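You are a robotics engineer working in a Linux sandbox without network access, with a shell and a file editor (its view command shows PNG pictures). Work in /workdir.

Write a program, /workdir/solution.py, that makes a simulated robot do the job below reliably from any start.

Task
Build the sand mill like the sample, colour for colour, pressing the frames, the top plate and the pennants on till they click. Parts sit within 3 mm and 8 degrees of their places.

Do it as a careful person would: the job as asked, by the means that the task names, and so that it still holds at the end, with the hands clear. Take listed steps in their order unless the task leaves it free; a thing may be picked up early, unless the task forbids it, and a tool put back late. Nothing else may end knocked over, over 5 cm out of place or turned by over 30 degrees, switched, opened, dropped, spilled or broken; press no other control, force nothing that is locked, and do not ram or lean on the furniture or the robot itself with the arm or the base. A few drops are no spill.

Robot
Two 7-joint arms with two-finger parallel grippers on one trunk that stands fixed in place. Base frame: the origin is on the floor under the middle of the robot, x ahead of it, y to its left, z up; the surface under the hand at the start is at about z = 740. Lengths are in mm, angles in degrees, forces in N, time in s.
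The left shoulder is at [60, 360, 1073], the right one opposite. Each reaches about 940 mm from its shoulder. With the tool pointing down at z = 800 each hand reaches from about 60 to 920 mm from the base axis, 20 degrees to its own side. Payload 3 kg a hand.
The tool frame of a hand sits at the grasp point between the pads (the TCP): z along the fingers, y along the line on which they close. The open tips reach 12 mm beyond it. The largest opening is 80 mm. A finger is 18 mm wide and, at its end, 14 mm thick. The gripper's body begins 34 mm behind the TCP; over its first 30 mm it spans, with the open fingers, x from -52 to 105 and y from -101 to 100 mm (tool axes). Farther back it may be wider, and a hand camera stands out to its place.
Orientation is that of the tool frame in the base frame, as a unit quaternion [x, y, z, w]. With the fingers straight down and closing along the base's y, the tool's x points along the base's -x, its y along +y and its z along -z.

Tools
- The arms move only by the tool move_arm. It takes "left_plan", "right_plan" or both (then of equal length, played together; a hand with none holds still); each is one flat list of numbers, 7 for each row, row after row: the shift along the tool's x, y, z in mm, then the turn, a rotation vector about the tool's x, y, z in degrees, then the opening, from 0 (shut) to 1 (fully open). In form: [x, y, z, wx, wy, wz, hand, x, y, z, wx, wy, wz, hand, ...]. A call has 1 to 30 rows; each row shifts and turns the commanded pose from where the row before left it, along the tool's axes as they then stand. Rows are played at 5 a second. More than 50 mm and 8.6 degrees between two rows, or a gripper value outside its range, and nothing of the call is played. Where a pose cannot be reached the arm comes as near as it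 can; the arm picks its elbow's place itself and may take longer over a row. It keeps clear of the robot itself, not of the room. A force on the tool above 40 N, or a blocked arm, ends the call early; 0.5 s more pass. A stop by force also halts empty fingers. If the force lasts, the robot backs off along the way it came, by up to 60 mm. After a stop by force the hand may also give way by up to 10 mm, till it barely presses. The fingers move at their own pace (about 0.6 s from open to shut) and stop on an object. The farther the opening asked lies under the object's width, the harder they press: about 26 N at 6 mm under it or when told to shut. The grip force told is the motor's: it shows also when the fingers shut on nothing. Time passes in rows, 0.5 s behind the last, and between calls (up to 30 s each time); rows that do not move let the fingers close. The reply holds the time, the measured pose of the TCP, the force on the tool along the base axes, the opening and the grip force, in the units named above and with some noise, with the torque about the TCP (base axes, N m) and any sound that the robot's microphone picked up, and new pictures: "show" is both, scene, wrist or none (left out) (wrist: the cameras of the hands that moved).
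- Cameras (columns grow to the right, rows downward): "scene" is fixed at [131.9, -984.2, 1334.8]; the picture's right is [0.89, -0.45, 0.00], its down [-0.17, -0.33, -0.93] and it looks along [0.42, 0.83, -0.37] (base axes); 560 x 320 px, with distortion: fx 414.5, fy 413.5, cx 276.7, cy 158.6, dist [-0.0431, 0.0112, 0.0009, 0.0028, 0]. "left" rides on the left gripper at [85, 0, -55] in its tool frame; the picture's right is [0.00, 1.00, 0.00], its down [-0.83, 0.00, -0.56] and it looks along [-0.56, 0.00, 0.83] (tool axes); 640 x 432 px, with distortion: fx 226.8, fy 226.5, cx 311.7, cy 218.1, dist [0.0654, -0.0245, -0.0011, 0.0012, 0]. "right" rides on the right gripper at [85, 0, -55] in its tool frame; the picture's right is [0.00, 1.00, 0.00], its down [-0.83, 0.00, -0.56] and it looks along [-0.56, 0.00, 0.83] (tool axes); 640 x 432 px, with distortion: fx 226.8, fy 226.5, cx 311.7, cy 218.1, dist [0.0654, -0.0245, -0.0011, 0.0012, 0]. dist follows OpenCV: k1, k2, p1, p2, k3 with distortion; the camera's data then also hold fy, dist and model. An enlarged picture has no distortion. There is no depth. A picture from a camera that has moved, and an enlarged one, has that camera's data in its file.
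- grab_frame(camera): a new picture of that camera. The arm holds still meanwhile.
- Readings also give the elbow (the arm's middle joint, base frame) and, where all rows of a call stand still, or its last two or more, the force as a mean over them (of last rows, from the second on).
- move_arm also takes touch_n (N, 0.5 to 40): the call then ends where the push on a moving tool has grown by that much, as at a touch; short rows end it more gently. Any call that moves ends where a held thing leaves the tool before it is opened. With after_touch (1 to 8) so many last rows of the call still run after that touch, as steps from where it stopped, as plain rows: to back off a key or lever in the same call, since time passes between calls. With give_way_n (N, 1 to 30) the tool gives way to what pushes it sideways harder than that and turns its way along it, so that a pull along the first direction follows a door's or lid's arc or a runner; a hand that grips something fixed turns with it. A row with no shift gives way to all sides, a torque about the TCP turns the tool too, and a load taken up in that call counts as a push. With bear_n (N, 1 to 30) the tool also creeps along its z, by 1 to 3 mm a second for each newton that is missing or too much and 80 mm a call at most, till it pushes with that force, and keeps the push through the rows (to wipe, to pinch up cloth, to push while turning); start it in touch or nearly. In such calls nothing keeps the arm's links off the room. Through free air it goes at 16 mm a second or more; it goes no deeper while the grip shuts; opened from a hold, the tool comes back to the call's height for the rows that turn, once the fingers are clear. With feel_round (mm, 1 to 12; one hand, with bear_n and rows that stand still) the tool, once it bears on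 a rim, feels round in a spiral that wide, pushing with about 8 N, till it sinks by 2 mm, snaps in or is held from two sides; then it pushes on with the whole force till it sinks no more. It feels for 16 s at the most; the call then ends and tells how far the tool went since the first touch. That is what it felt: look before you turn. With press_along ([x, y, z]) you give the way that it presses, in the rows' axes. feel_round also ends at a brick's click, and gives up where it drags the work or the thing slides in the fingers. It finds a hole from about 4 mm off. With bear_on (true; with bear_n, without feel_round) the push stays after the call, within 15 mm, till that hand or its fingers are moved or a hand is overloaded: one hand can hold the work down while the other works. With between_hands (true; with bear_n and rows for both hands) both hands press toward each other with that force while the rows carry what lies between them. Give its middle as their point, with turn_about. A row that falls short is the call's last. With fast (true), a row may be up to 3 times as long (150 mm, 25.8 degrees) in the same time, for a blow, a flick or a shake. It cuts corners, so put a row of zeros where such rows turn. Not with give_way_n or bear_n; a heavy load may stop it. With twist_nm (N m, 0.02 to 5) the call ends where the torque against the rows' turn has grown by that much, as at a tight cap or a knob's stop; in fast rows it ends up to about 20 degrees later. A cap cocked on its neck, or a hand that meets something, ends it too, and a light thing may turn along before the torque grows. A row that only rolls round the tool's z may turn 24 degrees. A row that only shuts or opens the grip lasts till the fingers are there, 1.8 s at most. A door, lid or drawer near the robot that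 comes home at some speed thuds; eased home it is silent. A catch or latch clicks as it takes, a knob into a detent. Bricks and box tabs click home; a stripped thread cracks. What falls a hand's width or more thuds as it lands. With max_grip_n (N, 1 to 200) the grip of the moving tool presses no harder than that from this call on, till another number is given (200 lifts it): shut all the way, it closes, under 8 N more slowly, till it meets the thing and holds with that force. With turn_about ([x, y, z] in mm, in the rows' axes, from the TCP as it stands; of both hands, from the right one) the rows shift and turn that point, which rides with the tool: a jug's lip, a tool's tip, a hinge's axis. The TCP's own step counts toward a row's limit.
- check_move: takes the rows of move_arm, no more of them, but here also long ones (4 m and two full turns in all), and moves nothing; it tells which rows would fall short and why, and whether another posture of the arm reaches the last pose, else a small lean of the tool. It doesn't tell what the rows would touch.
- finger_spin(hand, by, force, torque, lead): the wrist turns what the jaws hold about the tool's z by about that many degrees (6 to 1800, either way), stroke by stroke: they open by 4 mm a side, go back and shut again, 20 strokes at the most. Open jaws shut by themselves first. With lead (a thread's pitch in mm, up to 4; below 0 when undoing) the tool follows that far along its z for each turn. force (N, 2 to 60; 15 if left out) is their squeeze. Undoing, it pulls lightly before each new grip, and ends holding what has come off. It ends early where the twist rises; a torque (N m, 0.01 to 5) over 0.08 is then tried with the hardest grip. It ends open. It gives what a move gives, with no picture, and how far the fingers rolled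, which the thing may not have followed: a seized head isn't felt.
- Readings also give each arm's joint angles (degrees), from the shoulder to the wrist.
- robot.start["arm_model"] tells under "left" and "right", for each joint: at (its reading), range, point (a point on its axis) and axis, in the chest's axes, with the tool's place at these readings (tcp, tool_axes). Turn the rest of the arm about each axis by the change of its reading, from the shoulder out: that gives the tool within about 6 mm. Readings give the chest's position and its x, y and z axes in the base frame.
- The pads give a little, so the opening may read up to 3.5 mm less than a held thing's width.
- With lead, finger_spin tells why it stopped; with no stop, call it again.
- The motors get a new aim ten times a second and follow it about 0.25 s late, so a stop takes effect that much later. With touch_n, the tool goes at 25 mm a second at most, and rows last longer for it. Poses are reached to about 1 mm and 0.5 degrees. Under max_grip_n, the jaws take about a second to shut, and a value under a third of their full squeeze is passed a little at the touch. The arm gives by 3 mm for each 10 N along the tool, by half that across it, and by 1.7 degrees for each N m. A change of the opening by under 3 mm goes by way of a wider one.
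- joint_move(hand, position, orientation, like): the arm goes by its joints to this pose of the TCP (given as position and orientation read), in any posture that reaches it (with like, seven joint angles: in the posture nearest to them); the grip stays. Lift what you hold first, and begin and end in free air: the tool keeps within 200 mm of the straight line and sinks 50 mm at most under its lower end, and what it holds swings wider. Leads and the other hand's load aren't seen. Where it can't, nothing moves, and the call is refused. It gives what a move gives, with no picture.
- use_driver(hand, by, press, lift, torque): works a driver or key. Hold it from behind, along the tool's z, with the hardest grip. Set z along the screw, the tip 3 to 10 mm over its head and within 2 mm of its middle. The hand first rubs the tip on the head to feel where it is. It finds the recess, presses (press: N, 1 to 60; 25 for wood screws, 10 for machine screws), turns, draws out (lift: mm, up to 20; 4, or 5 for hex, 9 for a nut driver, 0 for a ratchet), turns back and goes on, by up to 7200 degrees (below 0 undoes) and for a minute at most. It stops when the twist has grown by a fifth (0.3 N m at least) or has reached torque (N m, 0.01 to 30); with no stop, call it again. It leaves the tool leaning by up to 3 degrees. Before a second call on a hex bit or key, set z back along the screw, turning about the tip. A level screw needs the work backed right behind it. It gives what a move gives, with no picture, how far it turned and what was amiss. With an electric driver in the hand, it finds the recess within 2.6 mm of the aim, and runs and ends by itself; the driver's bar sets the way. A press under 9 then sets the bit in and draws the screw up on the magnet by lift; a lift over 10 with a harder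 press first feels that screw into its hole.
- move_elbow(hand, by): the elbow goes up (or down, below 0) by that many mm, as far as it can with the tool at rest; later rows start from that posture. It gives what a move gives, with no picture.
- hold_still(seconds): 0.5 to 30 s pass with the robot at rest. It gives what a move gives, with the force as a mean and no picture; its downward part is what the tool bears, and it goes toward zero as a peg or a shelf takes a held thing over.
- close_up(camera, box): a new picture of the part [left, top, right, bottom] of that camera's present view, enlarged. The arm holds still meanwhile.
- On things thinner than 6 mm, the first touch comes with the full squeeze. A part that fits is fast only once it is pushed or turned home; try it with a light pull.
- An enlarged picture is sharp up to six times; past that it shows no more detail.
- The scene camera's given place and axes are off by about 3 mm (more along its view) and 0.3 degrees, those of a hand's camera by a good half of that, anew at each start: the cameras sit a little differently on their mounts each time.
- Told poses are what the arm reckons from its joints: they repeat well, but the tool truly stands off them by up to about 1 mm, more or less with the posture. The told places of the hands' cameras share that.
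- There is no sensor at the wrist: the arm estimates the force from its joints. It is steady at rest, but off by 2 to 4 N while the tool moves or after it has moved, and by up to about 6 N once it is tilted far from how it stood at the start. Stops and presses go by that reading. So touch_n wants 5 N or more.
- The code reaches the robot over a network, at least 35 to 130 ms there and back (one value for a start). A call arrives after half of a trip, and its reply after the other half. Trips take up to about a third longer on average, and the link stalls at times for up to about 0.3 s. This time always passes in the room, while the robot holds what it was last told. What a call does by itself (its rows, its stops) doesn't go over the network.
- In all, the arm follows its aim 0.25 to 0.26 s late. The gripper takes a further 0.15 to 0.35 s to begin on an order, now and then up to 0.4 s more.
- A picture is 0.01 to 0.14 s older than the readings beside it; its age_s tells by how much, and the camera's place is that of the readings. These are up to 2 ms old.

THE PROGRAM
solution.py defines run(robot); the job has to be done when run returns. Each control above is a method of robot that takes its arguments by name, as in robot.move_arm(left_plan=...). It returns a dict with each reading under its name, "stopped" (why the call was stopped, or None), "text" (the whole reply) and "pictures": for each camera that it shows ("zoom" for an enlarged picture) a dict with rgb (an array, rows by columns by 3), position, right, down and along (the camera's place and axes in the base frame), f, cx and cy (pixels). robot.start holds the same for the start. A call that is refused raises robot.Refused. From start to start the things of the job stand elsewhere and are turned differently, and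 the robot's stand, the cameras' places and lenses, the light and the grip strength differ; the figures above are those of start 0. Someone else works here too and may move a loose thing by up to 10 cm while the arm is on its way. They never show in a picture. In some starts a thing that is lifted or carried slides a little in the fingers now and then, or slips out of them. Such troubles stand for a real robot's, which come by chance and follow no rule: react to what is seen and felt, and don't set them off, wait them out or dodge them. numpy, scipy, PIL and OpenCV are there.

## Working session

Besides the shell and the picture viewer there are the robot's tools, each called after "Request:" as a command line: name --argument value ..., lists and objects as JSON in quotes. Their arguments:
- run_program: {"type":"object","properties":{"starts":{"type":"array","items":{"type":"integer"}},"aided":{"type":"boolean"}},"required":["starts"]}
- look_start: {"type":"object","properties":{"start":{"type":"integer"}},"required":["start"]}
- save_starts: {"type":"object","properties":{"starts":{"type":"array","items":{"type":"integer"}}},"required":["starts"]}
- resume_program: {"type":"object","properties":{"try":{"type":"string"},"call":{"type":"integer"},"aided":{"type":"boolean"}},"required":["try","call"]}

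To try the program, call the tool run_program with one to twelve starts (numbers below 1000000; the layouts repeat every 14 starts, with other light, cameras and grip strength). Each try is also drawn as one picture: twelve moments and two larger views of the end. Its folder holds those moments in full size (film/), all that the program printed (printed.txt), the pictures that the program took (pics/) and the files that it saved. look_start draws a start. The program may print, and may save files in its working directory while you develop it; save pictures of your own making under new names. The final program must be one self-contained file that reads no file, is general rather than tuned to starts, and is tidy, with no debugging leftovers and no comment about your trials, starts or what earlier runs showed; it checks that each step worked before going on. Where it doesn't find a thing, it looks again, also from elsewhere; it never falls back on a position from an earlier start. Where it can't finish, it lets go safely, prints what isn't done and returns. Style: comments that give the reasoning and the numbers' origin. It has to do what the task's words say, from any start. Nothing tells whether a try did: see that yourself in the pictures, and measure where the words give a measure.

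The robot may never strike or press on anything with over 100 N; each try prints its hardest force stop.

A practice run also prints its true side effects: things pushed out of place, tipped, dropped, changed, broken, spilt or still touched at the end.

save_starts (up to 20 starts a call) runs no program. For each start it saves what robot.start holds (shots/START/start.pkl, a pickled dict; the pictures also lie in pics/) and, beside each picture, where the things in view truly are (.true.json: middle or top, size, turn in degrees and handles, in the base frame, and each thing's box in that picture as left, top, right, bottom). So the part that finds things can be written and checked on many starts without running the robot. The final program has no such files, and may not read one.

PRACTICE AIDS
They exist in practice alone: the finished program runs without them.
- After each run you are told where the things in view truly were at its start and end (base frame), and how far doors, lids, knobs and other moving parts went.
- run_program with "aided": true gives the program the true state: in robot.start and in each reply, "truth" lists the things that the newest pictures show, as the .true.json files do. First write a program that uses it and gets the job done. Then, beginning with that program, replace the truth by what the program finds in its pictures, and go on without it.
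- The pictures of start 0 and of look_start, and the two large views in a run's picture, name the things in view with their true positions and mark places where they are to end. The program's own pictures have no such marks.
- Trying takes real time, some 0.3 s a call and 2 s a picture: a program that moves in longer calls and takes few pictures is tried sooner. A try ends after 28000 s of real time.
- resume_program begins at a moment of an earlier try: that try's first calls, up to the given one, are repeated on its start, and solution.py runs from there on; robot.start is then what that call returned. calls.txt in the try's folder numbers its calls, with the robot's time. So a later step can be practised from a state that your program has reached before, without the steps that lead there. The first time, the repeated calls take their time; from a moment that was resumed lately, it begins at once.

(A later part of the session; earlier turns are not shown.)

```bash
cd /workdir && cat src/a_geometry.py src/b_parts.py
```

```text
"""Builds the toy sand mill like its sample.

Every part is found by fitting a small solid model to the hand cameras' pictures.  A grasp is then
chosen that suits both the place where the part lies and its seat on the mill; where there is none,
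the part is first set down on a free spot in a better pose.  Before a part is seated, it and the mill
are measured again with the same camera, so that slips in the fingers and camera errors cancel.

Lengths are in mm, angles in degrees, forces in N.  Poses are 4 x 4 matrices.
"""
import collections
import contextlib
import functools
import itertools
import re

import cv2
import numpy as np
from scipy.ndimage import maximum_filter1d
from scipy.spatial import ConvexHull, Delaunay
from scipy.spatial.transform import Rotation

# ----------------------------------------------------------------------------------------------
# Poses
# ----------------------------------------------------------------------------------------------

X, Y, Z = np.eye(3)


def pose(rotation=None, position=(0, 0, 0)):
    T = np.eye(4)
    if rotation is not None:
        T[:3, :3] = rotation
    T[:3, 3] = position
    return T


def shift(*vector):
    return pose(position=np.ravel(vector))


def rotation_by(vector):
    """Rotation matrix of a rotation vector in radians."""
    return cv2.Rodrigues(np.asarray(vector, float))[0]


def turn(axis, degrees):
    return pose(rotation_by(np.radians(degrees) * np.asarray(axis)))


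def inv(T):
    return pose(T[:3, :3].T, -T[:3, :3].T @ T[:3, 3])


def apply(T, points):
    return np.asarray(points) @ T[:3, :3].T + T[:3, 3]


def norm(v):
    v = np.asarray(v)
    return np.sqrt(np.einsum('...i,...i', v, v))


def unit(v):
    v = np.asarray(v, float)
    return v / np.maximum(norm(v), 1e-9)[..., None]


def angle(a, b):
    return float(np.degrees(np.arccos(np.clip(unit(a) @ unit(b), -1, 1))))


def turn_between(A, B):
    """Rotation vector, in degrees and in the axes of A, that leads from A to B."""
    return Rotation.from_matrix(A[:3, :3].T @ B[:3, :3]).as_rotvec(degrees=True)


def swing(a, b):
    """The least rotation that takes direction a to direction b."""
    axis = np.cross(a, b)
    if norm(axis) < 1e-6:
        axis = np.cross(a, X if abs(a[0]) < 0.9 else Y)
    return turn(unit(axis), angle(a, b))


def about(point, T):
    return shift(point) @ T @ shift(-np.asarray(point))


def blend(A, B, share):
    step = rotation_by(np.radians(turn_between(A, B)) * share)
    return pose(A[:3, :3] @ step, A[:3, 3] + share * (B[:3, 3] - A[:3, 3]))


def heading(v):
    return float(np.degrees(np.arctan2(v[1], v[0])))


def wrap(degrees):
    return (degrees + 180) % 360 - 180


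# ----------------------------------------------------------------------------------------------
# Solid models.  A solid is a stack of closed rings of points, capped at both ends.
# ----------------------------------------------------------------------------------------------

def prism(outline, low, high, axis=2):
    """An anticlockwise outline, in the two axes that follow `axis`, drawn out along that axis."""
    rings = np.array([[(a, b, h) for a, b in outline] for h in (low, high)], float)
    return np.roll(rings, axis + 1, axis=2)


def block(x, y, z):
    (x0, x1), (y0, y1) = sorted(x), sorted(y)
    return prism([(x0, y0), (x1, y0), (x1, y1), (x0, y1)], *sorted(z))


def lathe(profile, at=(0, 0), axis=2, sides=32):
    """A turned body; the (radius, height) profile runs up the outside, then down the inside."""
    a = np.arange(sides) * 2 * np.pi / sides
    rings = np.array([np.c_[at[0] + r * np.cos(a), at[1] + r * np.sin(a), np.full(sides, h)]
                      for r, h in profile])
    return np.roll(rings, axis + 1, axis=2)


def tray(half_x, half_y, profile):
    """Like lathe, but with the four quarters of each ring pulled apart to a rounded rectangle."""
    a = np.radians([q * 90 + k * 22.5 for q in range(4) for k in range(5)])
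    corner = np.repeat([(1, 1), (-1, 1), (-1, -1), (1, -1)], 5, axis=0) * (half_x, half_y)
    return np.array([np.c_[corner + r * np.c_[np.cos(a), np.sin(a)], np.full(20, h)]
                     for r, h in profile])


def ring_normal(ring):
    return unit(np.cross(ring, np.roll(ring, -1, axis=0)).sum(axis=0))


def cap_triangles(ring):
    flat = (ring @ swing(Z, ring_normal(ring))[:3, :2]).astype(np.float32)
    return [ring[t] for t in Delaunay(flat).simplices
            if cv2.pointPolygonTest(flat, tuple(map(float, flat[t].mean(axis=0))), False) > 0]


def triangles_of(solids):
    triangles = []
    for rings in solids:
        after = np.roll(rings, -1, axis=1)
        for corners in ((rings[:-1], after[:-1], after[1:]), (rings[:-1], after[1:], rings[1:])):
            triangles.extend(np.stack(corners, axis=2).reshape(-1, 3, 3))
        triangles += cap_triangles(rings[0]) + cap_triangles(rings[-1])
    return np.array(triangles)


def surface_points(triangles, spacing):
    points = []
    for a, b, c in triangles:
        n = int(np.ceil(1.5 * max(norm(b - a), norm(c - a), norm(c - b)) / spacing))
        i, j = np.triu_indices(n + 1)
        points.append(a + np.outer(i, b - a) / n + np.outer(j - i, c - a) / n)
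    points = np.vstack([triangles.reshape(-1, 3)] + points)
    return points[np.unique(np.round(points / spacing), axis=0, return_index=True)[1]]


def hidden(points, eye, triangles, slack=0.6):
    """Which points lie, seen from eye, more than `slack` behind one of the triangles."""
    a, b, c = (triangles[:, k] - eye for k in range(3))
    sides = np.array([np.cross(b, c), np.cross(c, a), np.cross(a, b)])
    volume = np.einsum('ij,ij->i', a, sides[0])
    keep = np.abs(volume) > 1e-3
    rays = (points - eye).astype(np.float32)
    u, v, w = (rays @ (side[keep] / volume[keep, None]).T.astype(np.float32) for side in sides)
    behind = u + v + w > (1 + slack / norm(rays))[:, None]
    return (behind & (np.minimum(np.minimum(u, v), w) > -1e-5)).any(axis=1)


class Shape:
    """Solids with what is needed to see them (edge samples) and to avoid them (surface points)."""

    def __init__(self, solids, circles=(), spacing=2.0):
        """`circles` are the rims of holes: (x, y, z, radius, +1 on a top face or -1 underneath)."""
        self.triangles = triangles_of(solids)
        self.points = surface_points(self.triangles, 1.25 * spacing)
        corners = self.triangles.reshape(-1, 3)
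        self.hull = corners[ConvexHull(corners).vertices]
        self.centre = (corners.min(axis=0) + corners.max(axis=0)) / 2
        self.radius = norm(corners - self.centre).max()
        edges = []                                   # start, end, normals of the two faces
        for rings in solids:
            after = np.roll(rings, -1, axis=1)
            faces = unit(np.cross(after[1:] - rings[:-1], rings[1:] - after[:-1]))
            ends = [np.broadcast_to(s * ring_normal(rings[k]), faces[:1].shape)
                    for s, k in ((-1, 0), (1, -1))]
            bands = np.concatenate([ends[0], faces, ends[1]])
            edges.append(np.stack([rings, after, bands[:-1], bands[1:]], axis=2))
            edges.append(np.stack([rings[:-1], rings[1:], faces, np.roll(faces, 1, axis=1)], axis=2))
        for x, y, z, radius, side in circles:
            ring = lathe([(radius, z)], (x, y), sides=16 if radius < 5 else 32)[0]
            face = np.broadcast_to(side * Z, ring.shape)
            inward = unit((x, y, z) - ring)
            edges.append(np.stack([ring, np.roll(ring, -1, axis=0), face, inward], axis=1))
        edges = np.vstack([e.reshape(-1, 4, 3) for e in edges])
        length = norm(edges[:, 1] - edges[:, 0])
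        count = np.maximum(1, np.round(length / spacing)).astype(int)
        share = np.concatenate([(np.arange(n) + 0.5) / n for n in count])
        start, end, self.face_a, self.face_b = np.repeat(edges, count, axis=0).transpose(1, 0, 2)
        self.corner = start + share[:, None] * (end - start)
        self.tangent = unit(end - start)
        self.length = np.repeat(length / count, count)
        self.sharp = np.einsum('ij,ij->i', self.face_a, self.face_b) < np.cos(np.radians(50))
        # Moulded edges are rounded by about 0.5 mm, so they show a little inside the sharp corner.
        self.edge = self.corner - 0.15 * unit(self.face_a + self.face_b) * self.sharp[:, None]
        self.sketches = {}

    def edges_seen(self, eye):
        """Edge samples in sight from eye (in the shape's axes), and which of them are contours."""
        towards = eye - self.edge
        front_a = np.einsum('ij,ij->i', towards, self.face_a) > 0
        front_b = np.einsum('ij,ij->i', towards, self.face_b) > 0
        contour = front_a != front_b
        index = np.flatnonzero(contour | (self.sharp & front_a))
        index = index[~hidden(self.corner[index], eye, self.triangles)]
        return index, contour[index]

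    def sketch(self, eye):
        """Some 80 weighted edge samples as seen from about this eye; kept, to make searches quick."""
        key = tuple(np.round(7 * unit(eye - self.centre)))
        if key not in self.sketches:
            index, contour = self.edges_seen(self.centre + 280 * unit(key))
            total = np.cumsum(self.length[index] * np.where(contour, 1, 0.5))
            picks = np.searchsorted(total, (np.arange(80) + 0.5) / 80 * total[-1])
            self.sketches[key] = index[picks], total[-1] / 80
        return self.sketches[key]


# ----------------------------------------------------------------------------------------------
# The toy.  Its sizes were taken from close pictures of the parts.  A part's origin is the middle
# of its underside (a wheel's: its middle), with x along the foot and z up as it sits on the mill.
# ----------------------------------------------------------------------------------------------

SIDES = (-1, 1)
TOWER_X, RING_X = -20, 44                            # on the foot
FOOT_TOP, FRAME_HEIGHT = 24, 52
PEGS = [(29 * a, 15 * b) for a in SIDES for b in SIDES]


def peg(x, y, z, height=6):
    return lathe([(3, z), (3, z + height - 2), (1.9, z + height)], (x, y), sides=10)


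def foot_solids():
    solids = [tray(64.2, 34.1, [(1.8, 0), (1.8, 3.8), (1.2, 4.4)]),
              lathe([(17.7, 4.4), (17.7, 10.4), (14.6, 10.4), (14.6, 4.4)], (RING_X, 0))]
    for a in SIDES:
        solids += [block((TOWER_X + 23 * a, TOWER_X + 35 * a), (-24, 24), (4.4, FOOT_TOP)),
                   block((TOWER_X - 20, TOWER_X + 20), (26.5 * a, 29.4 * a), (4.4, 7.5))]
    return solids + [peg(TOWER_X + x, y, FOOT_TOP) for x, y in PEGS]


def frame_solids():
    half = [(24, 0), (24, FRAME_HEIGHT), (8, FRAME_HEIGHT), (4.2, 45.5), (4.2, 25.4)]
    wall = half + [(-y, z) for y, z in half[::-1]]
    return ([prism(wall, x, x + 12, axis=0) for x in (-35, 23)]
            + [block((-23, 23), (20 * a, 24 * a), (0, 6)) for a in SIDES]
            + [peg(x, y, FRAME_HEIGHT) for x, y in PEGS])


def wheel_solids():
    paddle = block((-18.4, 18.4), (-0.95, 0.95), (-17.4, 17.4))
    return ([lathe([(3.4, -37.9), (3.4, 37.9)], axis=0, sides=12)]
            + [lathe([(18, x), (18, x + 2.2)], axis=0) for x in (-20.6, 18.4)]
            + [apply(turn(X, 60 * k), paddle) for k in range(3)])


class Kind:
    """What is the same for all parts of one make."""

    def __init__(self, name, shape, pinches, entry, sides=(), likes=(), axis=None, presses=()):
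        self.name, self.shape, self.clicks = name, shape, bool(presses)
        self.pinches = pinches       # (middle of the pads, closing direction, width, dislike)
        self.presses = presses       # where to click it home: (middle of the tips, direction, opening)
        self.entry = entry           # how far above its seat it first meets the mill
        self.sides = sides           # its tilt when on its side, then tilts from which it tips to that
        self.axis = axis             # it may be turned at will about this axis
        self.likes = [pose()] + list(likes)          # other turns that leave it the same
        self.paint = np.zeros(len(shape.points))     # which of a part's colours each point has


def all_round(step):
    return [turn(Z, a)[:3, 1] for a in range(0, 180, step)]


HALF_TURN = [turn(Z, 180)]
MAKESHIFT = 10                       # dislike of a hold that only serves to get a part out of a corner
FOOT = Kind('foot', Shape(foot_solids()), [], 0)
FRAME = Kind(
    'frame', Shape(frame_solids()),
    [((0, y, z), X, 70, y / 14) for y in (0, 14) for z in (10, 24, 34, 43)]
    + [((29, 0, z), Y, 48, 2) for z in (10, 24, 34, 43)]
    + [((29, y, z), X, 12, 3) for y in (-15, 0, 15) for z in (14, 30, 44)],
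    entry=6, sides=(90, 75, 105), likes=HALF_TURN,
    presses=[((0, 0, 58), unit((x, y, 0)), 51) for x, y in PEGS[:2]])      # on two opposite pegs
# Pads that meet only the paddles' tips squeeze a wheel out, so they take the axle or a disc.
WHEEL = Kind(
    'wheel', Shape(wheel_solids()),
    [((0, 0, 0), X, 76, 0), ((12.3, 0, 0), Y, 36, 2), ((19.5, 0, 0), Y, 36, 2),
     ((0, 0, 14.5), X, 41, 1), ((32, 0, 0), Y, 7, MAKESHIFT)],
    entry=26, likes=HALF_TURN, axis=X)
PLATE = Kind(
    'top plate',
    Shape([block((-54, 54), (-24, 24), (0, 10))] + [peg(44 * a, 0, 10, 8) for a in SIDES],
          [(x, y, z, r, side) for z, side in ((0, -1), (10, 1))
           for x, y, r in [(0, 0, 9.1)] + [(x, y, 3.3) for x, y in PEGS]]),
    [((x, 0, z), Y, 48, x / 15) for x in (0, 10, 25, 44) for z in (9.5, 3)]
    + [((44, 0, 19.5), way, 6, MAKESHIFT) for way in all_round(30)],
    entry=6, sides=(90,), likes=HALF_TURN, presses=[((0, 0, 10), way, 20) for way in all_round(45)])
PAN = Kind(
    'pan',
    Shape([tray(18, 21, [(2.5, 0), (4, 1.5), (4, 15.4), (3.4, 16), (2.6, 16), (2, 15.4), (2, 3.2)])]),
    [((0, 0, z), way, width, 0) for way, width in ((Y, 50), (X, 44)) for z in (15, 11, 5)]
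    + [((0, 24, 14), Y, 2, MAKESHIFT), ((21, 0, 14), X, 2, MAKESHIFT)],
    entry=20, sides=(90, 80, 100), likes=HALF_TURN)
PAIL = Kind(
    'pail', Shape([lathe([(13.3, 0), (13.8, 1), (14, 10), (16, 28), (14.2, 28), (12.6, 2)])]),
    [((0, 0, 22.5), Y, 32, 0), ((0, 0, 7), Y, 29, 1), ((0, 12.5, 31.5), Y, 5, MAKESHIFT)],
    entry=6, sides=(86, 100, 110), axis=Z)
HOPPER = Kind(
    'hopper',
    Shape([lathe([(8, 0), (8, 9), (13, 9), (13, 12.4), (27, 30), (27, 40), (24.8, 40), (24.8, 31),
                  (6, 12), (6, 0.5)])]),
    [((0, 0, 34), Y, 54, 0), ((0, 0, 30), Y, 54, 1), ((0, 0, -1), Y, 16, 4),
     ((0, 25, 41), Y, 4, MAKESHIFT)],
    entry=9, sides=(58, 70, 80, 90, 100), axis=Z)
SIEVE = Kind(
    'sieve',
    Shape([lathe([(22, 0), (22, 6.8), (27, 6.8), (27, 17), (24.8, 17), (24.8, 9), (20.5, 9),
                  (20.5, 2)])]),
    [((0, 0, z), Y, 54, (16 - z) / 2) for z in (16, 12, 8)] + [((0, 25, 19), Y, 4, MAKESHIFT)],
    entry=7, sides=(90, 80, 70), axis=Z)
PENNANT = Kind(
    'pennant',
    Shape([lathe([(8, 0), (8, 15)], sides=20), lathe([(2, 15), (2, 60.3)], sides=12),
           prism([(43.1, 1.8), (58.9, 1.8), (50.9, 21.7)], -1, 1, axis=1)]),
    [((0, 0, 27), way, 4, 0) for way in all_round(15)] + [((0, 0, 9), way, 16, 0) for way in all_round(30)]
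    + [((13, 0, 51), Y, 2, MAKESHIFT)],
    entry=8, sides=(96,), presses=[(60.3 * Z + 7 * way, way, 0) for way in all_round(45)])
PENNANT.paint[(PENNANT.shape.points[:, 0] > 2.1) & (PENNANT.shape.points[:, 2] > 40)] = 1   # the flag

PLATE_Z = FOOT_TOP + 3 * FRAME_HEIGHT

# The work frame has its origin under the middle of the foot, x towards the pail's ring and y
# towards the wall.  The work board and its fixtures are laid out round the foot like this.
BOARD = np.array([(-280, -125), (280, 130)])
TABLE = np.array([(-301, -168), (480, 181)])
NEXT_BOARD_X = 300
TABLE_Z, WALL_Y = -12, 186
BOARD_GREY = np.array([1.04, 1.0, 0.91])             # its red, green and blue under a plain camera
SAMPLE_AT = (194, 78, 0)
TABLE_TOP = Shape([block(*TABLE.T, (TABLE_Z - 1, TABLE_Z))], spacing=50)
BOARDS = Shape([block(x, BOARD[:, 1], (TABLE_Z, 0)) for x in (BOARD[:, 0], (NEXT_BOARD_X, TABLE[1, 0]))],
               spacing=50)
CORNER_BLOCKS = Shape([block((x0 * a, 74 * a), (y0 * b, 44 * b), (0, 11))
                       for a in SIDES for b in SIDES for x0, y0 in ((52, 37.5), (67.5, 22))])
RAILS = Shape([block((-22, 22), (11 * a, 15 * a), (0, 3.5)) for a in SIDES])
FIXTURES = ([(CORNER_BLOCKS, shift(at)) for at in ((0, 0, 0), SAMPLE_AT)]
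            + [(RAILS, shift(x, y, 0)) for x, y in ((-129, 2), (-229, 2), (-206, -81))]
            + [(Shape([block((123, 193), (12, 30), (0, 0.2))]), pose())]        # the sample's label
            + [(Shape([peg(0, 0, 0, 8)]), shift(x, -95, 0)) for x in (164, 227)]
            + [(Shape([lathe([(15, 0), (15, 10), (9, 10), (9, 0.1)], sides=16)]), shift(231, -25, 0))])


def floor_z(points, margin=0.0):
    """Height of the board or the table under each point; the boards count `margin` larger."""
    x, y = points[..., 0], points[..., 1]
    along = ((x > BOARD[0, 0] - margin) & (x < BOARD[1, 0] + margin)) | (x > NEXT_BOARD_X - margin)
    return np.where(along & (y > BOARD[0, 1] - margin) & (y < BOARD[1, 1] + margin), 0.0, TABLE_Z)
```

```bash
cd /workdir && cat src/c_vision.py src/d_find.py
```

```text
# ----------------------------------------------------------------------------------------------
# Seeing
# ----------------------------------------------------------------------------------------------

# Hue, its spread and the least saturation of the toy's plastics.  The table's wood lies between
# orange and yellow, but is duller than both.
PLASTICS = dict(red=(1, 12, 0.45), orange=(22, 9, 0.55), yellow=(46, 11, 0.58), green=(131, 20, 0.3),
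                teal=(172, 14, 0.3), blue=(218, 16, 0.3), purple=(272, 22, 0.3), pink=(336, 13, 0.3))

# How far a fit may stray from its guess: along x, y, z, then round them.
FREE = (20, 20, 20, 30, 30, 30)


def ramp(x, low, high):
    return np.clip((x - low) / (high - low), 0, 1)


def sample(image, pixels):
    pixels = np.asarray(pixels, np.float32)
    return cv2.remap(image, pixels[..., 0], pixels[..., 1], cv2.INTER_LINEAR)


def smooth(image, sigma):
    small = cv2.resize(image, None, fx=0.25, fy=0.25, interpolation=cv2.INTER_AREA)
    return cv2.resize(cv2.GaussianBlur(small, (0, 0), sigma / 4), image.shape[1::-1])


class View:
    """A picture without distortion, with the pose of its camera."""

    def __init__(self, picture, camera, gains=1.0, hand=()):
        self.camera, self.eye = camera, camera[:3, 3]
        self.hand = list(hand)                       # (shape, pose) of the fingers in the picture
        self.focal, self.middle = picture['f'], np.array([picture['cx'], picture['cy']])
        self.rgb = cv2.GaussianBlur((picture['rgb'] * gains).astype(np.float32), (0, 0), 0.9)
        self.size = np.array(self.rgb.shape[1::-1])
        even = np.sqrt(self.rgb + 8)                 # the root evens out grain in light and shade
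        self.slopes = [cv2.Sobel(even, -1, 1, 0), cv2.Sobel(even, -1, 0, 1)]
        self.grain = max(0.25, float(np.median(norm(self.slopes[0][::4, ::4]))))
        self.tints = {}

    def project(self, points):
        c = (points - self.eye) @ self.camera[:3, :3]
        return c[..., :2] / np.maximum(c[..., 2:], 5) * self.focal + self.middle

    def ray(self, pixel):
        return unit(self.camera[:3, :3] @ np.r_[(pixel - self.middle) / self.focal, 1])

    def on_level(self, pixel, z):
        ray = self.ray(pixel)
        return self.eye + ray * (z - self.eye[2]) / min(ray[2], -0.05)

    def scale(self, point):
        """Pixels to the mm at that point."""
        return self.focal / np.maximum((point - self.eye) @ self.camera[:3, 2], 20)

    def inside(self, pixels, border=3):
        return ((pixels > border) & (pixels < self.size - 1 - border)).all(axis=-1)

    def tint(self, colours):
        """How much each pixel looks like one of the colours, from 0 to 1."""
        if colours not in self.tints:
            hue, saturation, value = cv2.split(cv2.cvtColor(self.rgb / 255, cv2.COLOR_RGB2HSV))
            maps = []
            for colour in colours:
                if colour == 'white':
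                    maps.append(ramp(saturation, 0.32, 0.2) * ramp(value, 0.12, 0.2))
                elif colour == 'black':
                    maps.append(ramp(value, 0.5, 0.3))
                else:
                    middle, spread, least = PLASTICS[colour]
                    maps.append(ramp(np.abs(wrap(hue - middle)), spread + 2, spread - 2)
                                * ramp(saturation, least - 0.06, least + 0.06))
            self.tints[colours] = np.max(maps, axis=0).astype(np.float32)
        return self.tints[colours]

    def strength(self, slope):
        """Edge strength from 0 to 1; it saturates so that faint white edges count, too."""
        slope = np.maximum(slope - self.grain, 0)
        return slope / (slope + 2 * self.grain)

    def in_sight(self, points, others):
        """Which points are in the picture and not behind the fingers, the other things or the board."""
        seen = self.inside(self.project(points))
        rays = unit(points - self.eye)
        board = [(BOARDS, shift(0, 0, -2.5))] * bool(np.any(points[:, 2] < -2.5))
        for shape, T in self.hand + list(others) + board:
            offset = apply(T, shape.centre) - self.eye
            near = seen & (offset @ offset - (rays @ offset) ** 2 < shape.radius ** 2)
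            if near.any():
                back = inv(T)
                seen[near] = ~hidden(apply(back, points[near]), apply(back, self.eye),
                                     shape.triangles, slack=2.0)
        return seen

    def outline(self, things):
        """Mask of the pixels that these (shape, pose) pairs cover."""
        mask = np.zeros(self.rgb.shape[:2], np.uint8)
        for shape, T in things:
            corners = np.clip(self.project(apply(T, shape.triangles)), -5000, 5000)
            for triangle in np.round(corners * 4).astype(np.int32):
                cv2.fillConvexPoly(mask, triangle, 1, shift=2)
        return mask

    def edges(self, shape, T, others=()):
        """The shape's edge samples that can be seen, and their weights: creases are often faint."""
        index, contour = shape.edges_seen(apply(inv(T), self.eye))
        seen = self.in_sight(apply(T, shape.edge[index]), others)
        return index[seen], (shape.length[index] * np.where(contour, 1, 0.5))[seen]

    def match(self, points, tangents, colours, reach):
        """Looks up to `reach` pixels across each model edge for the picture's edge.

        Gives the direction of the search, the offset found (pixels) and the edge's strength.
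        """
        pixels = self.project(points)
        along = unit(self.project(points + 0.1 * tangents) - pixels).astype(np.float32)
        across = along[:, ::-1] * np.float32([1, -1])
        steps = np.arange(-int(reach) - 1, int(reach) + 2)
        line = pixels[:, None] + steps[:, None] * across[:, None]
        dx, dy = (sample(s, line) for s in self.slopes)
        slope, askew = (norm(dx * d[:, :1, None] + dy * d[:, 1:, None]) for d in (across, along))
        before, peak, after = slope[:, :-2], slope[:, 1:-1], slope[:, 2:]
        beside = across[:, None] * max(2.5, 1.5 * self.scale(points[0]))   # rims shine; look past them
        tint = np.max([sample(self.tint(colours), line[:, 1:-1] + k * beside) for k in (-1, 0, 1)], 0)
        strength = (self.strength(peak - askew[:, 1:-1]) * (peak >= before) * (peak > after)
                    * (0.2 + 0.8 * tint))
        best = np.arange(len(points)), np.argmax(strength * np.exp(-(steps[1:-1] / reach) ** 2), 1)
        bend = np.minimum((before - 2 * peak + after)[best], -1e-6)
        return across, steps[1:-1][best[1]] + (before - after)[best] / bend / 2, strength[best]


def fit(view, shape, colours, guess, others=(), freedom=FREE, reaches=(5, 4, 3, 2, 1.2, 0.8, 0.6)):
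    """Moves the shape till its edges lie on those of the picture, looking ever less far (mm)."""
    T, strayed = guess, np.zeros(6)
    prior = np.diag(1 / np.square(np.r_[freedom[:3], np.radians(freedom[3:])]))
    for count, reach in enumerate(reaches):
        if count % 2 == 0:
            index, weight = view.edges(shape, T, others)
        if len(index) < 5:
            break
        points, centre = apply(T, shape.edge[index]), apply(T, shape.centre)
        scale = view.scale(centre)
        reach = max(reach, 2.5 / scale)
        across, offset, strength = view.match(points, shape.tangent[index] @ T[:3, :3].T, colours,
                                              reach * scale)
        moved = view.project(points + 0.01 * np.eye(3)[:, None]) - view.project(points)
        by_shift = np.einsum('kij,ij->ik', moved, across) / 0.01 / scale
        J, offset, step = np.c_[by_shift, np.cross(points - centre, by_shift)], offset / scale, np.zeros(6)
        for _ in range(5):
            # An edge is good to about 0.15 mm over each 10 mm of its length: a weight of 4 to the mm.
            w = 4 * weight * strength / (1 + (3 * (offset - J @ step) / reach) ** 2) ** 2
            step = np.linalg.solve(J.T @ (J * w[:, None]) + prior, J.T @ (w * offset) - prior @ strayed)
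        strayed += step
        T = shift(step[:3]) @ about(centre, pose(rotation_by(step[3:]))) @ T
    return T


def edges_shown(view, shape, colours, T, index):
    """How clearly the picture shows each of these edge samples, from 0 to 1."""
    slack = max(1.3, 0.5 * view.scale(apply(T, shape.centre)))
    _, offset, strength = view.match(apply(T, shape.edge[index]), shape.tangent[index] @ T[:3, :3].T,
                                     colours, 2 * slack)
    return ramp(strength, 0.1, 0.45) * np.exp(-(offset / slack) ** 4)


def support(view, shape, colours, T, others=()):
    """The share of the shape's visible edges that the picture shows, or None if few are visible."""
    index, weight = view.edges(shape, T, others)
    if weight.sum() < 25:
        return None
    return float(np.average(edges_shown(view, shape, colours, T, index), weights=weight))


def direction_maps(view, colours, low, cell, cells):
    """Coarse maps of where the picture has an edge in each of eight directions, then of the colour.

    The maps begin at the pixel `low` and have `cells` cells a side, each `cell` pixels wide.
    """
    fine = min(3, int(np.ceil(cell)))
    steps = (np.arange(cells * fine) - (fine - 1) / 2) * cell / fine
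    grid = low + np.stack(np.meshgrid(steps, steps), axis=-1)
    dx, dy = (sample(s, grid) for s in view.slopes)
    tint = sample(view.tint(colours), grid)
    xx, yy, xy = (dx * dx).sum(2), (dy * dy).sum(2), (dx * dy).sum(2)
    spread = np.ones((2 * fine + 1,) * 2, np.uint8)
    strength = view.strength(np.sqrt(xx + yy) - view.grain) * cv2.dilate(tint, spread)
    direction = np.arctan2(2 * xy, xx - yy) / 2
    maps = [cv2.dilate(strength * np.cos(direction - k * np.pi / 8) ** 8, spread) for k in range(8)]
    maps = np.array([cv2.GaussianBlur(cv2.resize(m, (cells, cells), interpolation=cv2.INTER_AREA),
                                      (0, 0), 0.7) for m in maps + [tint]])
    maps[:8] -= 0.5 * maps[:8].mean(axis=0)          # clutter has edges in every direction
    return maps


def sweep(view, shape, colours, near, rotations, reach):
    """Slides the shape, in each rotation, up to `reach` mm round a point; the best poses first."""
    scale = view.scale(near)
    cell = scale * max(1.2, shape.radius / 26)
    window = 2 * int(reach * scale / cell) + 1
    cells = window + int(3.2 * shape.radius * scale / cell)
    low = view.project(near) - cell * (cells // 2)
    windows = np.lib.stride_tricks.sliding_window_view(
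        direction_maps(view, colours, low, cell, cells), (window, window), axis=(1, 2))

    def corner(pixels):
        column, row = np.clip(np.round((pixels - low) / cell) - window // 2, 0, cells - window).T
        return row.astype(int), column.astype(int)

    found = []
    for rotation in rotations:
        T = pose(rotation, near - rotation @ shape.centre)
        index, weight = shape.sketch(apply(inv(T), view.eye))
        points = apply(T, shape.edge[index])
        pixels = view.project(points)
        along = view.project(points + shape.tangent[index] @ rotation.T) - pixels
        direction = np.round(np.arctan2(along[:, 0], -along[:, 1]) * 8 / np.pi).astype(int) % 8
        weight = weight * np.minimum(1, norm(along) / scale)
        score = np.tensordot(weight, windows[(direction, *corner(pixels))], 1) / weight.sum() ** 0.75
        body = view.project(apply(T, shape.points[::len(shape.points) // 30]))
        score *= windows[(8, *corner(body))].mean(axis=0)
        best = np.unravel_index(score.argmax(), score.shape)
        found.append((score[best], T, (np.array(best[::-1]) - window // 2) * cell))
    found.sort(key=lambda entry: -entry[0])
    ray, pixel = unit(near - view.eye), view.project(near)
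    return [about(view.eye, swing(ray, view.ray(pixel + moved))) @ T
            for score, T, moved in found[:20] if score > max(0.4, 0.7 * found[0][0])]


# ----------------------------------------------------------------------------------------------
# Finding the parts
# ----------------------------------------------------------------------------------------------

RESTING = (20, 20, 0.7, 15, 15, 30)                  # freedoms of a thing that lies on the floor,
STANDING = (20, 20, 0.3, 0.05, 0.05, 30)             # that stands flat on it
ROLLING = (20, 20, 0.3, 0.5, 0.5, 30)                # and of a wheel with its axle level
UNMOVED = (0.25, 0.25, 0.25, 0.3, 0.3, 3)            # of a thing that is thought to be where it was
UPRIGHT = [(0,), (15, 30)]                           # tilts to look for, in groups
TOPPLED = [(45, 60, 75, 90, 105), (120, 135, 150, 165, 180)]
SURE, LIKELY = 0.6, 0.4      # likeness: a part in its true pose gets 0.6 to 0.9, another part under 0.3


def first(pair):
    return pair[0]


def attitudes(kind, tilts):
    """Rotations, some 15 degrees apart, of a part whose z axis is tilted by these angles."""
    if kind is WHEEL:                                # it rolls, so there the axle's slope counts
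        return [(turn(Z, yaw) @ turn(Y, tilt) @ turn(X, roll))[:3, :3] for tilt in tilts if tilt <= 90
                for yaw in range(0, 360 if tilt else 180, 12) for roll in (0, 20, 40)]
    spins = [0] if kind.axis is not None else range(0, 360 // len(kind.likes),
                                                     24 if kind is PENNANT else 10)
    rotations = []
    for tilt in tilts:
        for way in np.linspace(0, 360, max(1, round(30 * np.sin(np.radians(tilt)))), endpoint=False):
            lean = turn(turn(Z, way)[:3, 0], tilt)
            rotations += [(lean @ turn(Z, spin))[:3, :3] for spin in spins]
    return rotations


def alike(kind, T, reference):
    """Of the poses in which the part looks the same as in T, the one nearest to the reference."""
    options = [T @ L for L in kind.likes]
    if kind.axis is not None:
        axis = reference[:3, :3] @ kind.axis
        options = [pose((swing(axis, P[:3, :3] @ kind.axis) @ reference)[:3, :3], T[:3, 3])
                   for P in options]
    return min(options, key=lambda P: norm(turn_between(reference, P)))


def close_to(kind, A, B, distance, degrees):
    apart = norm(apply(A, kind.shape.centre) - apply(B, kind.shape.centre))
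    return apart < distance and norm(turn_between(alike(kind, A, B), B)) < degrees


def gap_below(kind, T):
    """How far the part is above the board or the table (below zero: sunk into them)."""
    points = apply(T, kind.shape.points)
    return float((points[:, 2] - floor_z(points, -2)).min())


def lean_of(kind, T):
    return abs(90 - angle(T[:3, 0], Z)) if kind is WHEEL else angle(T[:3, 2], Z)


def levelled(kind, T):
    """The part turned upright about its middle; a wheel, till its axle is level."""
    axis, level = (T[:3, 0], unit(T[:3, 0] * (1, 1, 0))) if kind is WHEEL else (T[:3, 2], Z)
    return about(apply(T, kind.shape.centre), swing(axis, level)) @ T


def landed(kind, T, eye):
    """The part slid along the line of sight till it rests on the floor."""
    ray = unit(apply(T, kind.shape.centre) - eye)
    low, high = -90, 90
    for _ in range(10):
        middle = (low + high) / 2
        low, high = (middle, high) if gap_below(kind, shift(middle * ray) @ T) > 0 else (low, middle)
    return shift(low * ray) @ T


def likeness(view, kind, colours, T, others=()):
    """How well a part in this pose explains the picture, from 0 to 1.

    Its edges and its colours must be there, and there should be no other strong edges within its
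    outline, nor more of its colour right outside.
    """
    shape = kind.shape
    score = support(view, shape, colours, T, others)
    if not score:
        return 0.0
    points = apply(T, shape.points)
    seen = view.in_sight(points, [*others, (shape, T)] if kind is PENNANT else others)   # the mast may hide the flag
    for k, colour in enumerate(colours):
        pixels = view.project(points[seen & (kind.paint == k)])
        if len(pixels):
            tint = cv2.dilate(view.tint((colour,)), np.ones((3, 3), np.uint8))
            score *= ramp(sample(tint, pixels[None]).mean(), 0.1, 0.4 if k else 0.75)   # a flag often glares
        else:
            score *= 0.3

    centre = apply(T, shape.centre)
    rim = np.ones((2 * int(max(2, view.scale(centre))) + 1,) * 2, np.uint8)
    offsets = [(thing, apply(thing[1], thing[0].centre) - view.eye) for thing in list(others)]
    nearby = [(thing, offset) for thing, offset in offsets
              if norm(np.cross(unit(centre - view.eye), offset)) < thing[0].radius + shape.radius]
    in_front = [thing for thing, offset in nearby if norm(offset) < norm(centre - view.eye)]
    mask = view.outline([(shape, T)])
    within = mask > cv2.dilate(view.outline(view.hand + in_front), rim)
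    known = mask | view.outline(view.hand + [thing for thing, _ in nearby])
    around = cv2.dilate(mask, rim, iterations=3) > cv2.dilate(known, rim)
    if 'white' not in colours and around.any():
        score *= 1 - min(1, 2 * view.tint(colours)[around].mean())
    drawn = np.zeros_like(mask)
    index = shape.edges_seen(apply(inv(T), view.eye))[0]
    half = shape.tangent[index] * shape.length[index, None] / 2
    lines = view.project(apply(T, np.stack([shape.edge[index] - half, shape.edge[index] + half], 1)))
    cv2.polylines(drawn, np.round(lines).astype(np.int32), False, 1, len(rim) + 1)
    strong = view.strength(np.hypot(*(norm(s[within]) for s in view.slopes))) ** 4
    stray = strong[drawn[within] == 0].sum() / (strong.sum() + 0.03 * within.sum() + 1)
    return float(score * (1 - 0.7 * stray))


def shows_all_round(view, shape, colours, T, others):
    """The straight edges of the board can pass for a side or two of a white part, but not for all."""
    index, weight = view.edges(shape, T, others)
    if weight.sum() < 0.6 * view.edges(shape, T)[1].sum():
        return False
    shown, pixels = edges_shown(view, shape, colours, T, index), view.project(apply(T, shape.edge[index]))
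    thirds = [np.argsort(side * pixels @ way[:2])[:len(index) // 3] for way in all_round(45) for side in SIDES]
    return all(np.average(shown[k], weights=weight[k]) > 0.45 for k in thirds)


def best_fits(view, shape, colours, guesses, others, *bounds):
    fits = [fit(view, shape, colours, T, others, *bounds) for T in guesses]
    return sorted(fits, key=lambda T: -(support(view, shape, colours, T, others) or 0))


def refine(view, kind, colours, guess, others, *bounds):
    """Fits a part.  Seen edge-on, a flag's two faces pass for each other, so it is also tried that much turned."""
    T = fit(view, kind.shape, colours, guess, others, *bounds)
    if kind is not PENNANT:
        return T
    return best_fits(view, kind.shape, colours, [T @ turn(Z, a) for a in (0, -6, 6)], others, UNMOVED, (0.8, 0.6))[0]


def settle(view, kind, colours, T, others):
    """Refines a loose part's pose.  One picture tells little of distance and tilt, so poses in
    which it rests on the floor, or even stands flat, are tried as well and are favoured."""
    fine = (2, 1.2, 0.8, 0.6, 0.6)
    resting = refine(view, kind, colours, landed(kind, T, view.eye), others, RESTING, fine)
    options = [(-0.06, refine(view, kind, colours, T, others, FREE, fine)), (0, resting)]
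    if lean_of(kind, resting) < 15:
        flat = landed(kind, levelled(kind, resting), view.eye)
        options.append((0.04, refine(view, kind, colours, flat, others,
                                     ROLLING if kind is WHEEL else STANDING, (3, *fine))))
    return max(((likeness(view, kind, colours, P, others) + favour
                 + 0.03 * min(0, gap_below(kind, P) + 4), P) for favour, P in options), key=first)


def recognise(view, kind, colours, near, others, tilts, reach):
    """The likeness and the best pose of such a part near this point."""
    best = (0.0, None)
    for group in tilts:
        guesses = sweep(view, kind.shape, colours, near, attitudes(kind, group), reach)
        tried = []
        for T in best_fits(view, kind.shape, colours, guesses[:3 + 2 * len(group)], ()):
            if len(tried) < 2 and not any(close_to(kind, T, U, 4, 10) for U in tried):
                tried.append(T)
                best = max(best, settle(view, kind, colours, T, others), key=first)
    return best


def spots(view, colour, others):
    """Points where the picture shows a colour that no known thing accounts for; the plainest first."""
    scale = view.scale(view.on_level(view.size / 2, 0))
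    cue = view.tint((colour,)).copy()
    if colour == 'white':                            # white plastic is only a little brighter than the board
        grey = view.rgb.min(axis=2)
        board = view.outline([(BOARDS, pose())]) > 0
        plain = np.float32(board & (cue > 0.5))
        for _ in range(3):
            usual = smooth(grey * plain, 30 * scale) / (smooth(plain, 30 * scale) + 1e-6)
            plain *= np.abs(grey - usual) < 0.12 * usual
        cue[board] *= ramp(grey / (usual + 1), 1.08, 1.2)[board]
        cue *= view.outline([(TABLE_TOP, pose())])
    rim = np.ones((2 * int(2.5 * scale) + 1,) * 2, np.uint8)
    cue[cv2.dilate(view.outline(view.hand + list(others)), rim) > 0] = 0
    cue = smooth(cue, 13 * scale)[::4, ::4]
    rows, columns = np.nonzero((cue == cv2.dilate(cue, np.ones((7, 7)))) & (cue > 0.01))
    order = np.argsort(-cue[rows, columns])
    return [view.on_level(4.0 * np.array([columns[k], rows[k]]), 15) for k in order]


def on_table(point):
    return (point[:2] > TABLE[0] - 20).all() and point[1] < TABLE[1, 1] + 50
```

```bash
cd /workdir && cat src/e_arm.py
```

```text
# ----------------------------------------------------------------------------------------------
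# The arms
# ----------------------------------------------------------------------------------------------

CAMERA = pose(np.array([(0, 1, 0), (-0.8271, 0, -0.5621), (-0.5621, 0, 0.8271)]).T, (85, 0, -55))
WIDEST = 80
FINGER = Shape([prism([(4, -40), (27, -40), (26, -20), (15, -3), (14, 12), (0, 12), (0, -4), (4, -5)],
                      -10, 10, axis=0)])
PALM = Shape([block((-20, 21), (-101, 101), (-60, -33.5))], spacing=20)
# The left gripper in its tool frame, as measured with the other hand's camera: palm, the box behind
# it, camera, camera rod, knob, cable and wrist.  The right gripper is its mirror image.
BODY = [np.array([[(18, -102, z), (middle, 0, z), (end, y, z), (-end, y, z), (-middle, 0, z), (-18, -102, z)]
                  for z, middle, end, y in ((-100, 31, 27, 97), (-34, 19, 18, 100))]),
        block((-52, -20), (-16, 16), (-83, -43)), apply(CAMERA, block((-13, 13), (-13, 13), (-24, 0))),
        prism([(-102, 28), (-92, 28), (-69, 84), (-80, 84)], -5, 5, axis=1),
        block((-35, 35), (0, 89), (-143, -102)), block((-6, 6), (-104, 0), (-126, -82)),
        lathe([(45, -165), (45, -95)], sides=12)]
BODY_POINTS = surface_points(triangles_of(BODY), 8)


class Trouble(Exception):
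    """A step did not go as planned."""


def hand_pose(position, yaw, lean=0):
    """Fingers down, the camera looking towards `yaw`; a lean points the fingers that way, too."""
    return shift(position) @ turn(Z, yaw) @ turn(Y, 180 - lean)


def raised(T, height):
    return shift(0, 0, height) @ T


def between(A, B, step, degrees):
    """Poses from after A up to B, at most so far apart."""
    count = int(max(norm(B[:3, 3] - A[:3, 3]) / step, norm(turn_between(A, B)) / degrees)) + 1
    return [blend(A, B, (k + 1) / count) for k in range(count)]


def plan_rows(poses, gap):
    return [float(number) for A, B in zip(poses, poses[1:])
            for number in (*(inv(A) @ B)[:3, 3], *turn_between(A, B), min(1, gap / WIDEST))]


class PadEdges:
    """Those edges of the black pads that the hand's camera sees, in the form that `fit` takes."""

    def __init__(self, gap):
        lines = np.array([[(9, 9.45, -2.7), (9, 9.45, 9.1)], [(9, 3, 10.6), (9, 8.7, 10.6)],
                          [(-9, 2, -4.2), (-9, 5.5, -4.2)]]) + (0, gap / 2, 0)
        lines = np.vstack([lines, lines * (1, -1, 1)])
        self.edge = np.vstack([np.linspace(a, b, 20) for a, b in lines])
        self.tangent = np.repeat(unit(lines[:, 1] - lines[:, 0]), 20, axis=0)
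        self.length, self.centre = np.ones(len(self.edge)), np.zeros(3)

    def edges_seen(self, eye):
        return np.arange(len(self.edge)), True


class Arm:
    """One arm with its gripper and camera.  All poses are in the work frame."""

    def __init__(self, robot, side, work):
        self.robot, self.side, self.work = robot, side, work
        self.reading = dict(robot.start)
        self.lens = robot.start['pictures'][side]
        self.mount, self.gains = CAMERA, np.ones(3)
        self.mirror = 1 if side == 'left' else -1
        self.body = BODY_POINTS * (1, self.mirror, 1)
        self.aim, self.opening = self.tool, WIDEST   # what the arm was last told
        self.heard = ''                              # all sounds so far
        model = robot.start['arm_model'][side]
        self.shoulder_in_base = np.add(robot.start['chest position'], model['point'][1])
        # The arms mirror each other, so their last joints count in opposite senses.
        self.sense = -np.sign(np.dot(model['axis'][6], model['tool_axes'][2]))
        self.twist_range = sorted(self.sense * np.array(model['range'][6]))

    def read(self, name):
        return np.array(self.reading[f'{self.side}_{name}'], float)

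    @property
    def tool(self):
        rotation = Rotation.from_quat(self.read('orientation')).as_matrix()
        return inv(self.work) @ pose(rotation, self.read('position'))

    @property
    def gap(self):
        return float(self.read('finger_gap'))

    @property
    def lag(self):
        """How far the tool is held up over its aim: 1 mm for about 2 N, and steadier than the told force."""
        return (self.tool - self.aim)[2, 3]

    @property
    def shoulder(self):
        return apply(inv(self.work), self.shoulder_in_base)

    @property
    def rest(self):
        """A pose close before the shoulder, where the hand is out of the other arm's way."""
        return inv(self.work) @ hand_pose(self.shoulder_in_base * (1, 0.95, 1) + (210, 0, 7), 0)

    # Reach

    def lowest_at(self, positions):
        """Near the shoulder the hand stays as high as at rest, since the elbow folds no farther."""
        return self.rest[2, 3] - 350 * ramp(norm((positions - self.shoulder)[:, :2]), 290, 430)

    def inward(self, positions, axes):
        """The wrist sits 88 mm to one side of the tool's axis: the side towards the shoulder."""
        back = unit((self.shoulder - positions + 207 * axes) * (1, 1, 0))
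        return unit(back - axes * np.sum(back * axes, axis=-1, keepdims=True))

    def twist(self, tools):
        """About the last joint's angle in these poses, anticlockwise as seen from above."""
        inward = self.inward(tools[..., :3, 3], tools[..., :3, 2])
        x, y = (np.sum(tools[..., :3, k] * inward, axis=-1) for k in (0, 1))
        middle = np.mean(self.twist_range)
        return middle + wrap(np.degrees(np.arctan2(y, x)) - middle)

    def posture(self, tools):
        """How awkward each pose is (infinite if out of reach), and points along wrist and forearm.

        By the arm model, the wrist is 207 mm behind the TCP, the forearm 393 and the upper arm 327 long.
        """
        axes = tools[:, :3, 2]
        inward = self.inward(tools[:, :3, 3], axes)
        flange = tools[:, :3, 3] - 207 * axes
        wrist = flange + 88 * inward
        span, outward = norm(wrist - self.shoulder), unit(wrist - self.shoulder)
        cosine = np.clip((span ** 2 + 393 ** 2 - 327 ** 2) / (2 * span * 393), -1, 1)[:, None]
        forearm = outward * cosine - unit(Z - outward * outward[:, 2:]) * np.sqrt(1 - cosine ** 2)
        bent_back = np.degrees(np.arcsin(np.sum(forearm * inward, axis=1)))
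        spare = np.ptp(self.twist_range) / 2 - np.abs(self.twist(tools) - np.mean(self.twist_range))
        cost = 4 * ramp(span, 680, 712) ** 2 + 2 * ramp(spare, 35, 8) + ramp(spare, 160, 0) / 2
        cost[(span > 712) | (spare < 8) | (bent_back > 15)] = np.inf
        bulge = 70 * self.mirror * np.cross(inward, axes)        # the forearm holds the wrist from one side
        return cost, np.stack([flange, wrist - 200 * forearm]
                              + [wrist - k * forearm + side for k in (0, 90) for side in (0, bulge)], 1)

    def way(self, A, B):
        """Poses from after A to B on a straight line, turning the way that the last joint allows."""
        twists = self.twist(A), self.twist(B)
        count = int(max(abs(twists[1] - twists[0]), angle(A[:3, 2], B[:3, 2])) / 40) + 1
        poses = []
        for share in np.arange(1, count) / count:
            position, axis = ((A + share * (B - A))[:3, k] for k in (3, 2))
            axis = unit(axis)
            x = apply(turn(axis, -np.interp(share, (0, 1), twists)), self.inward(position, axis))
            poses.append(pose(np.c_[x, np.cross(axis, x), axis], position))
        return poses + [B]

    def short_at(self, poses):
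        """Asks the robot about a run of poses; gives the index of the first that it cannot reach."""
        rows = plan_rows([self.aim] + poses[:30], self.opening)
        try:
            text = self.robot.check_move(**{f'{self.side}_plan': rows})['text']
        except self.robot.Refused:
            return None
        short = re.search(r'fall short: row (\d+)', text)
        return int(short[1]) - 1 if short else None

    # Moving

    def take(self, reply):
        self.reading.update(reply)
        self.heard += str(reply.get('heard') or '')

    def play(self, poses, **options):
        """Moves through the poses, one to a row.  Gives the reason if it ended early."""
        for k in range(0, len(poses), 30):
            rows = plan_rows([self.aim] + poses[k:k + 30], self.opening)
            reply = self.robot.move_arm(**{f'{self.side}_plan': rows}, **options)
            self.take(reply)
            if reply['stopped'] or 'out of reach' in reply['text']:
                self.aim = self.tool
                return reply['stopped'] or 'out of reach'
            self.aim = poses[k:k + 30][-1]
        return None

    def go(self, *poses, step=40, **options):
        """Moves through free air, easing into the last pose."""
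        rows = [T for A, B in zip((self.aim, *poses), poses) if not np.allclose(A, B, atol=1e-3)
                for T in between(A, B, step, 8)] or [self.aim]
        rows[-1:] = between(([self.aim] + rows)[-2], rows[-1], 20, 4)
        ended = self.play(rows, **options)
        if ended:
            raise Trouble(ended)
        self.aim = self.tool                         # so that small errors do not add up

    def nudge(self, *vector):
        """Shifts the aim while in touch with something; the arm then acts as a spring."""
        ended = self.play([shift(*vector) @ self.aim])
        if ended:
            raise Trouble(ended)

    def open_to(self, gap):
        self.opening = min(gap, WIDEST)
        ended = self.play([self.aim] * 2)
        if ended:
            raise Trouble(ended)

    def raise_elbow(self):
        """The elbow drifts aside from move to move, but the room for the arm is reckoned with it on top."""
        outward = apply(self.work @ self.tool, -207 * Z) - self.shoulder_in_base
        if abs((self.read('elbow') - self.shoulder_in_base) @ unit(np.cross(outward, Z))) > 80:
            self.take(self.robot.move_elbow(hand=self.side, by=200))
            self.aim = self.tool

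    def wait(self, seconds):
        self.take(self.robot.hold_still(seconds=seconds))

    # Looking

    def look(self, points):
        """An enlarged picture of the part of the camera's view in which these points lie."""
        tool = self.tool
        seen = apply(inv(tool @ self.mount), points)
        flat = np.clip(seen[:, :2] / np.maximum(seen[:, 2:], 10), -1.4, 1.4)
        k1, k2 = self.lens.get('dist', (0, 0))[:2]
        flat *= np.polyval((k2, k1, 1), norm(flat) ** 2)[:, None]
        pixels = flat * self.lens['f'] + (self.lens['cx'], self.lens['cy'])
        size = np.array(self.lens['rgb'].shape[1::-1])
        half = np.clip(np.ptp(pixels, axis=0), size / 6, size) / 2     # sharp up to six times
        middle = np.clip((pixels.min(axis=0) + pixels.max(axis=0)) / 2, half, size - half)
        box = [int(v) for v in (*(middle - half), *(middle + half))]
        reply = self.robot.close_up(camera=self.side, box=box)
        self.take(reply)
        hand = [(FINGER, tool @ turn(Z, a) @ shift(0, self.gap / 2, 0)) for a in (0, 180)]
        return View(reply['pictures']['zoom'], tool @ self.mount, self.gains, hand + [(PALM, tool)])

    def look_at(self, shape, T, margin):
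        corners = apply(T, shape.hull)
        return self.look(np.vstack([corners + margin * s * axis for s in SIDES for axis in (X, Y, Z)]))

    def calibrate(self):
        """The camera sits up to 3 mm off its stated place; the pads in its picture tell by how much."""
        pads, tool = PadEdges(self.gap), self.tool
        view = self.look(apply(tool, np.vstack([pads.edge * 1.15 + 6 * s * Z for s in SIDES])))
        view.hand = []
        seen = fit(view, pads, ('black',), tool, (), (3, 3, 3, 0.001, 0.001, 0.001),
                   (6, 5, 3, 2, 1.2, 0.8, 0.5))
        error = (inv(tool) @ seen)[:3, 3]
        if support(view, pads, ('black',), seen) > 0.5:
            self.mount = shift(-error) @ self.mount

    def balance(self):
        """Takes out the camera's colour cast by the grey of the board."""
        view = self.look_at(BOARDS, pose(), 0)
        board = view.rgb[view.outline([(BOARDS, pose())]) > 0]
        if len(board) > 5000:
            grey = np.median(board, axis=0) / BOARD_GREY
            self.gains = np.clip(self.gains * grey.mean() / grey, 0.75, 1.3)
```

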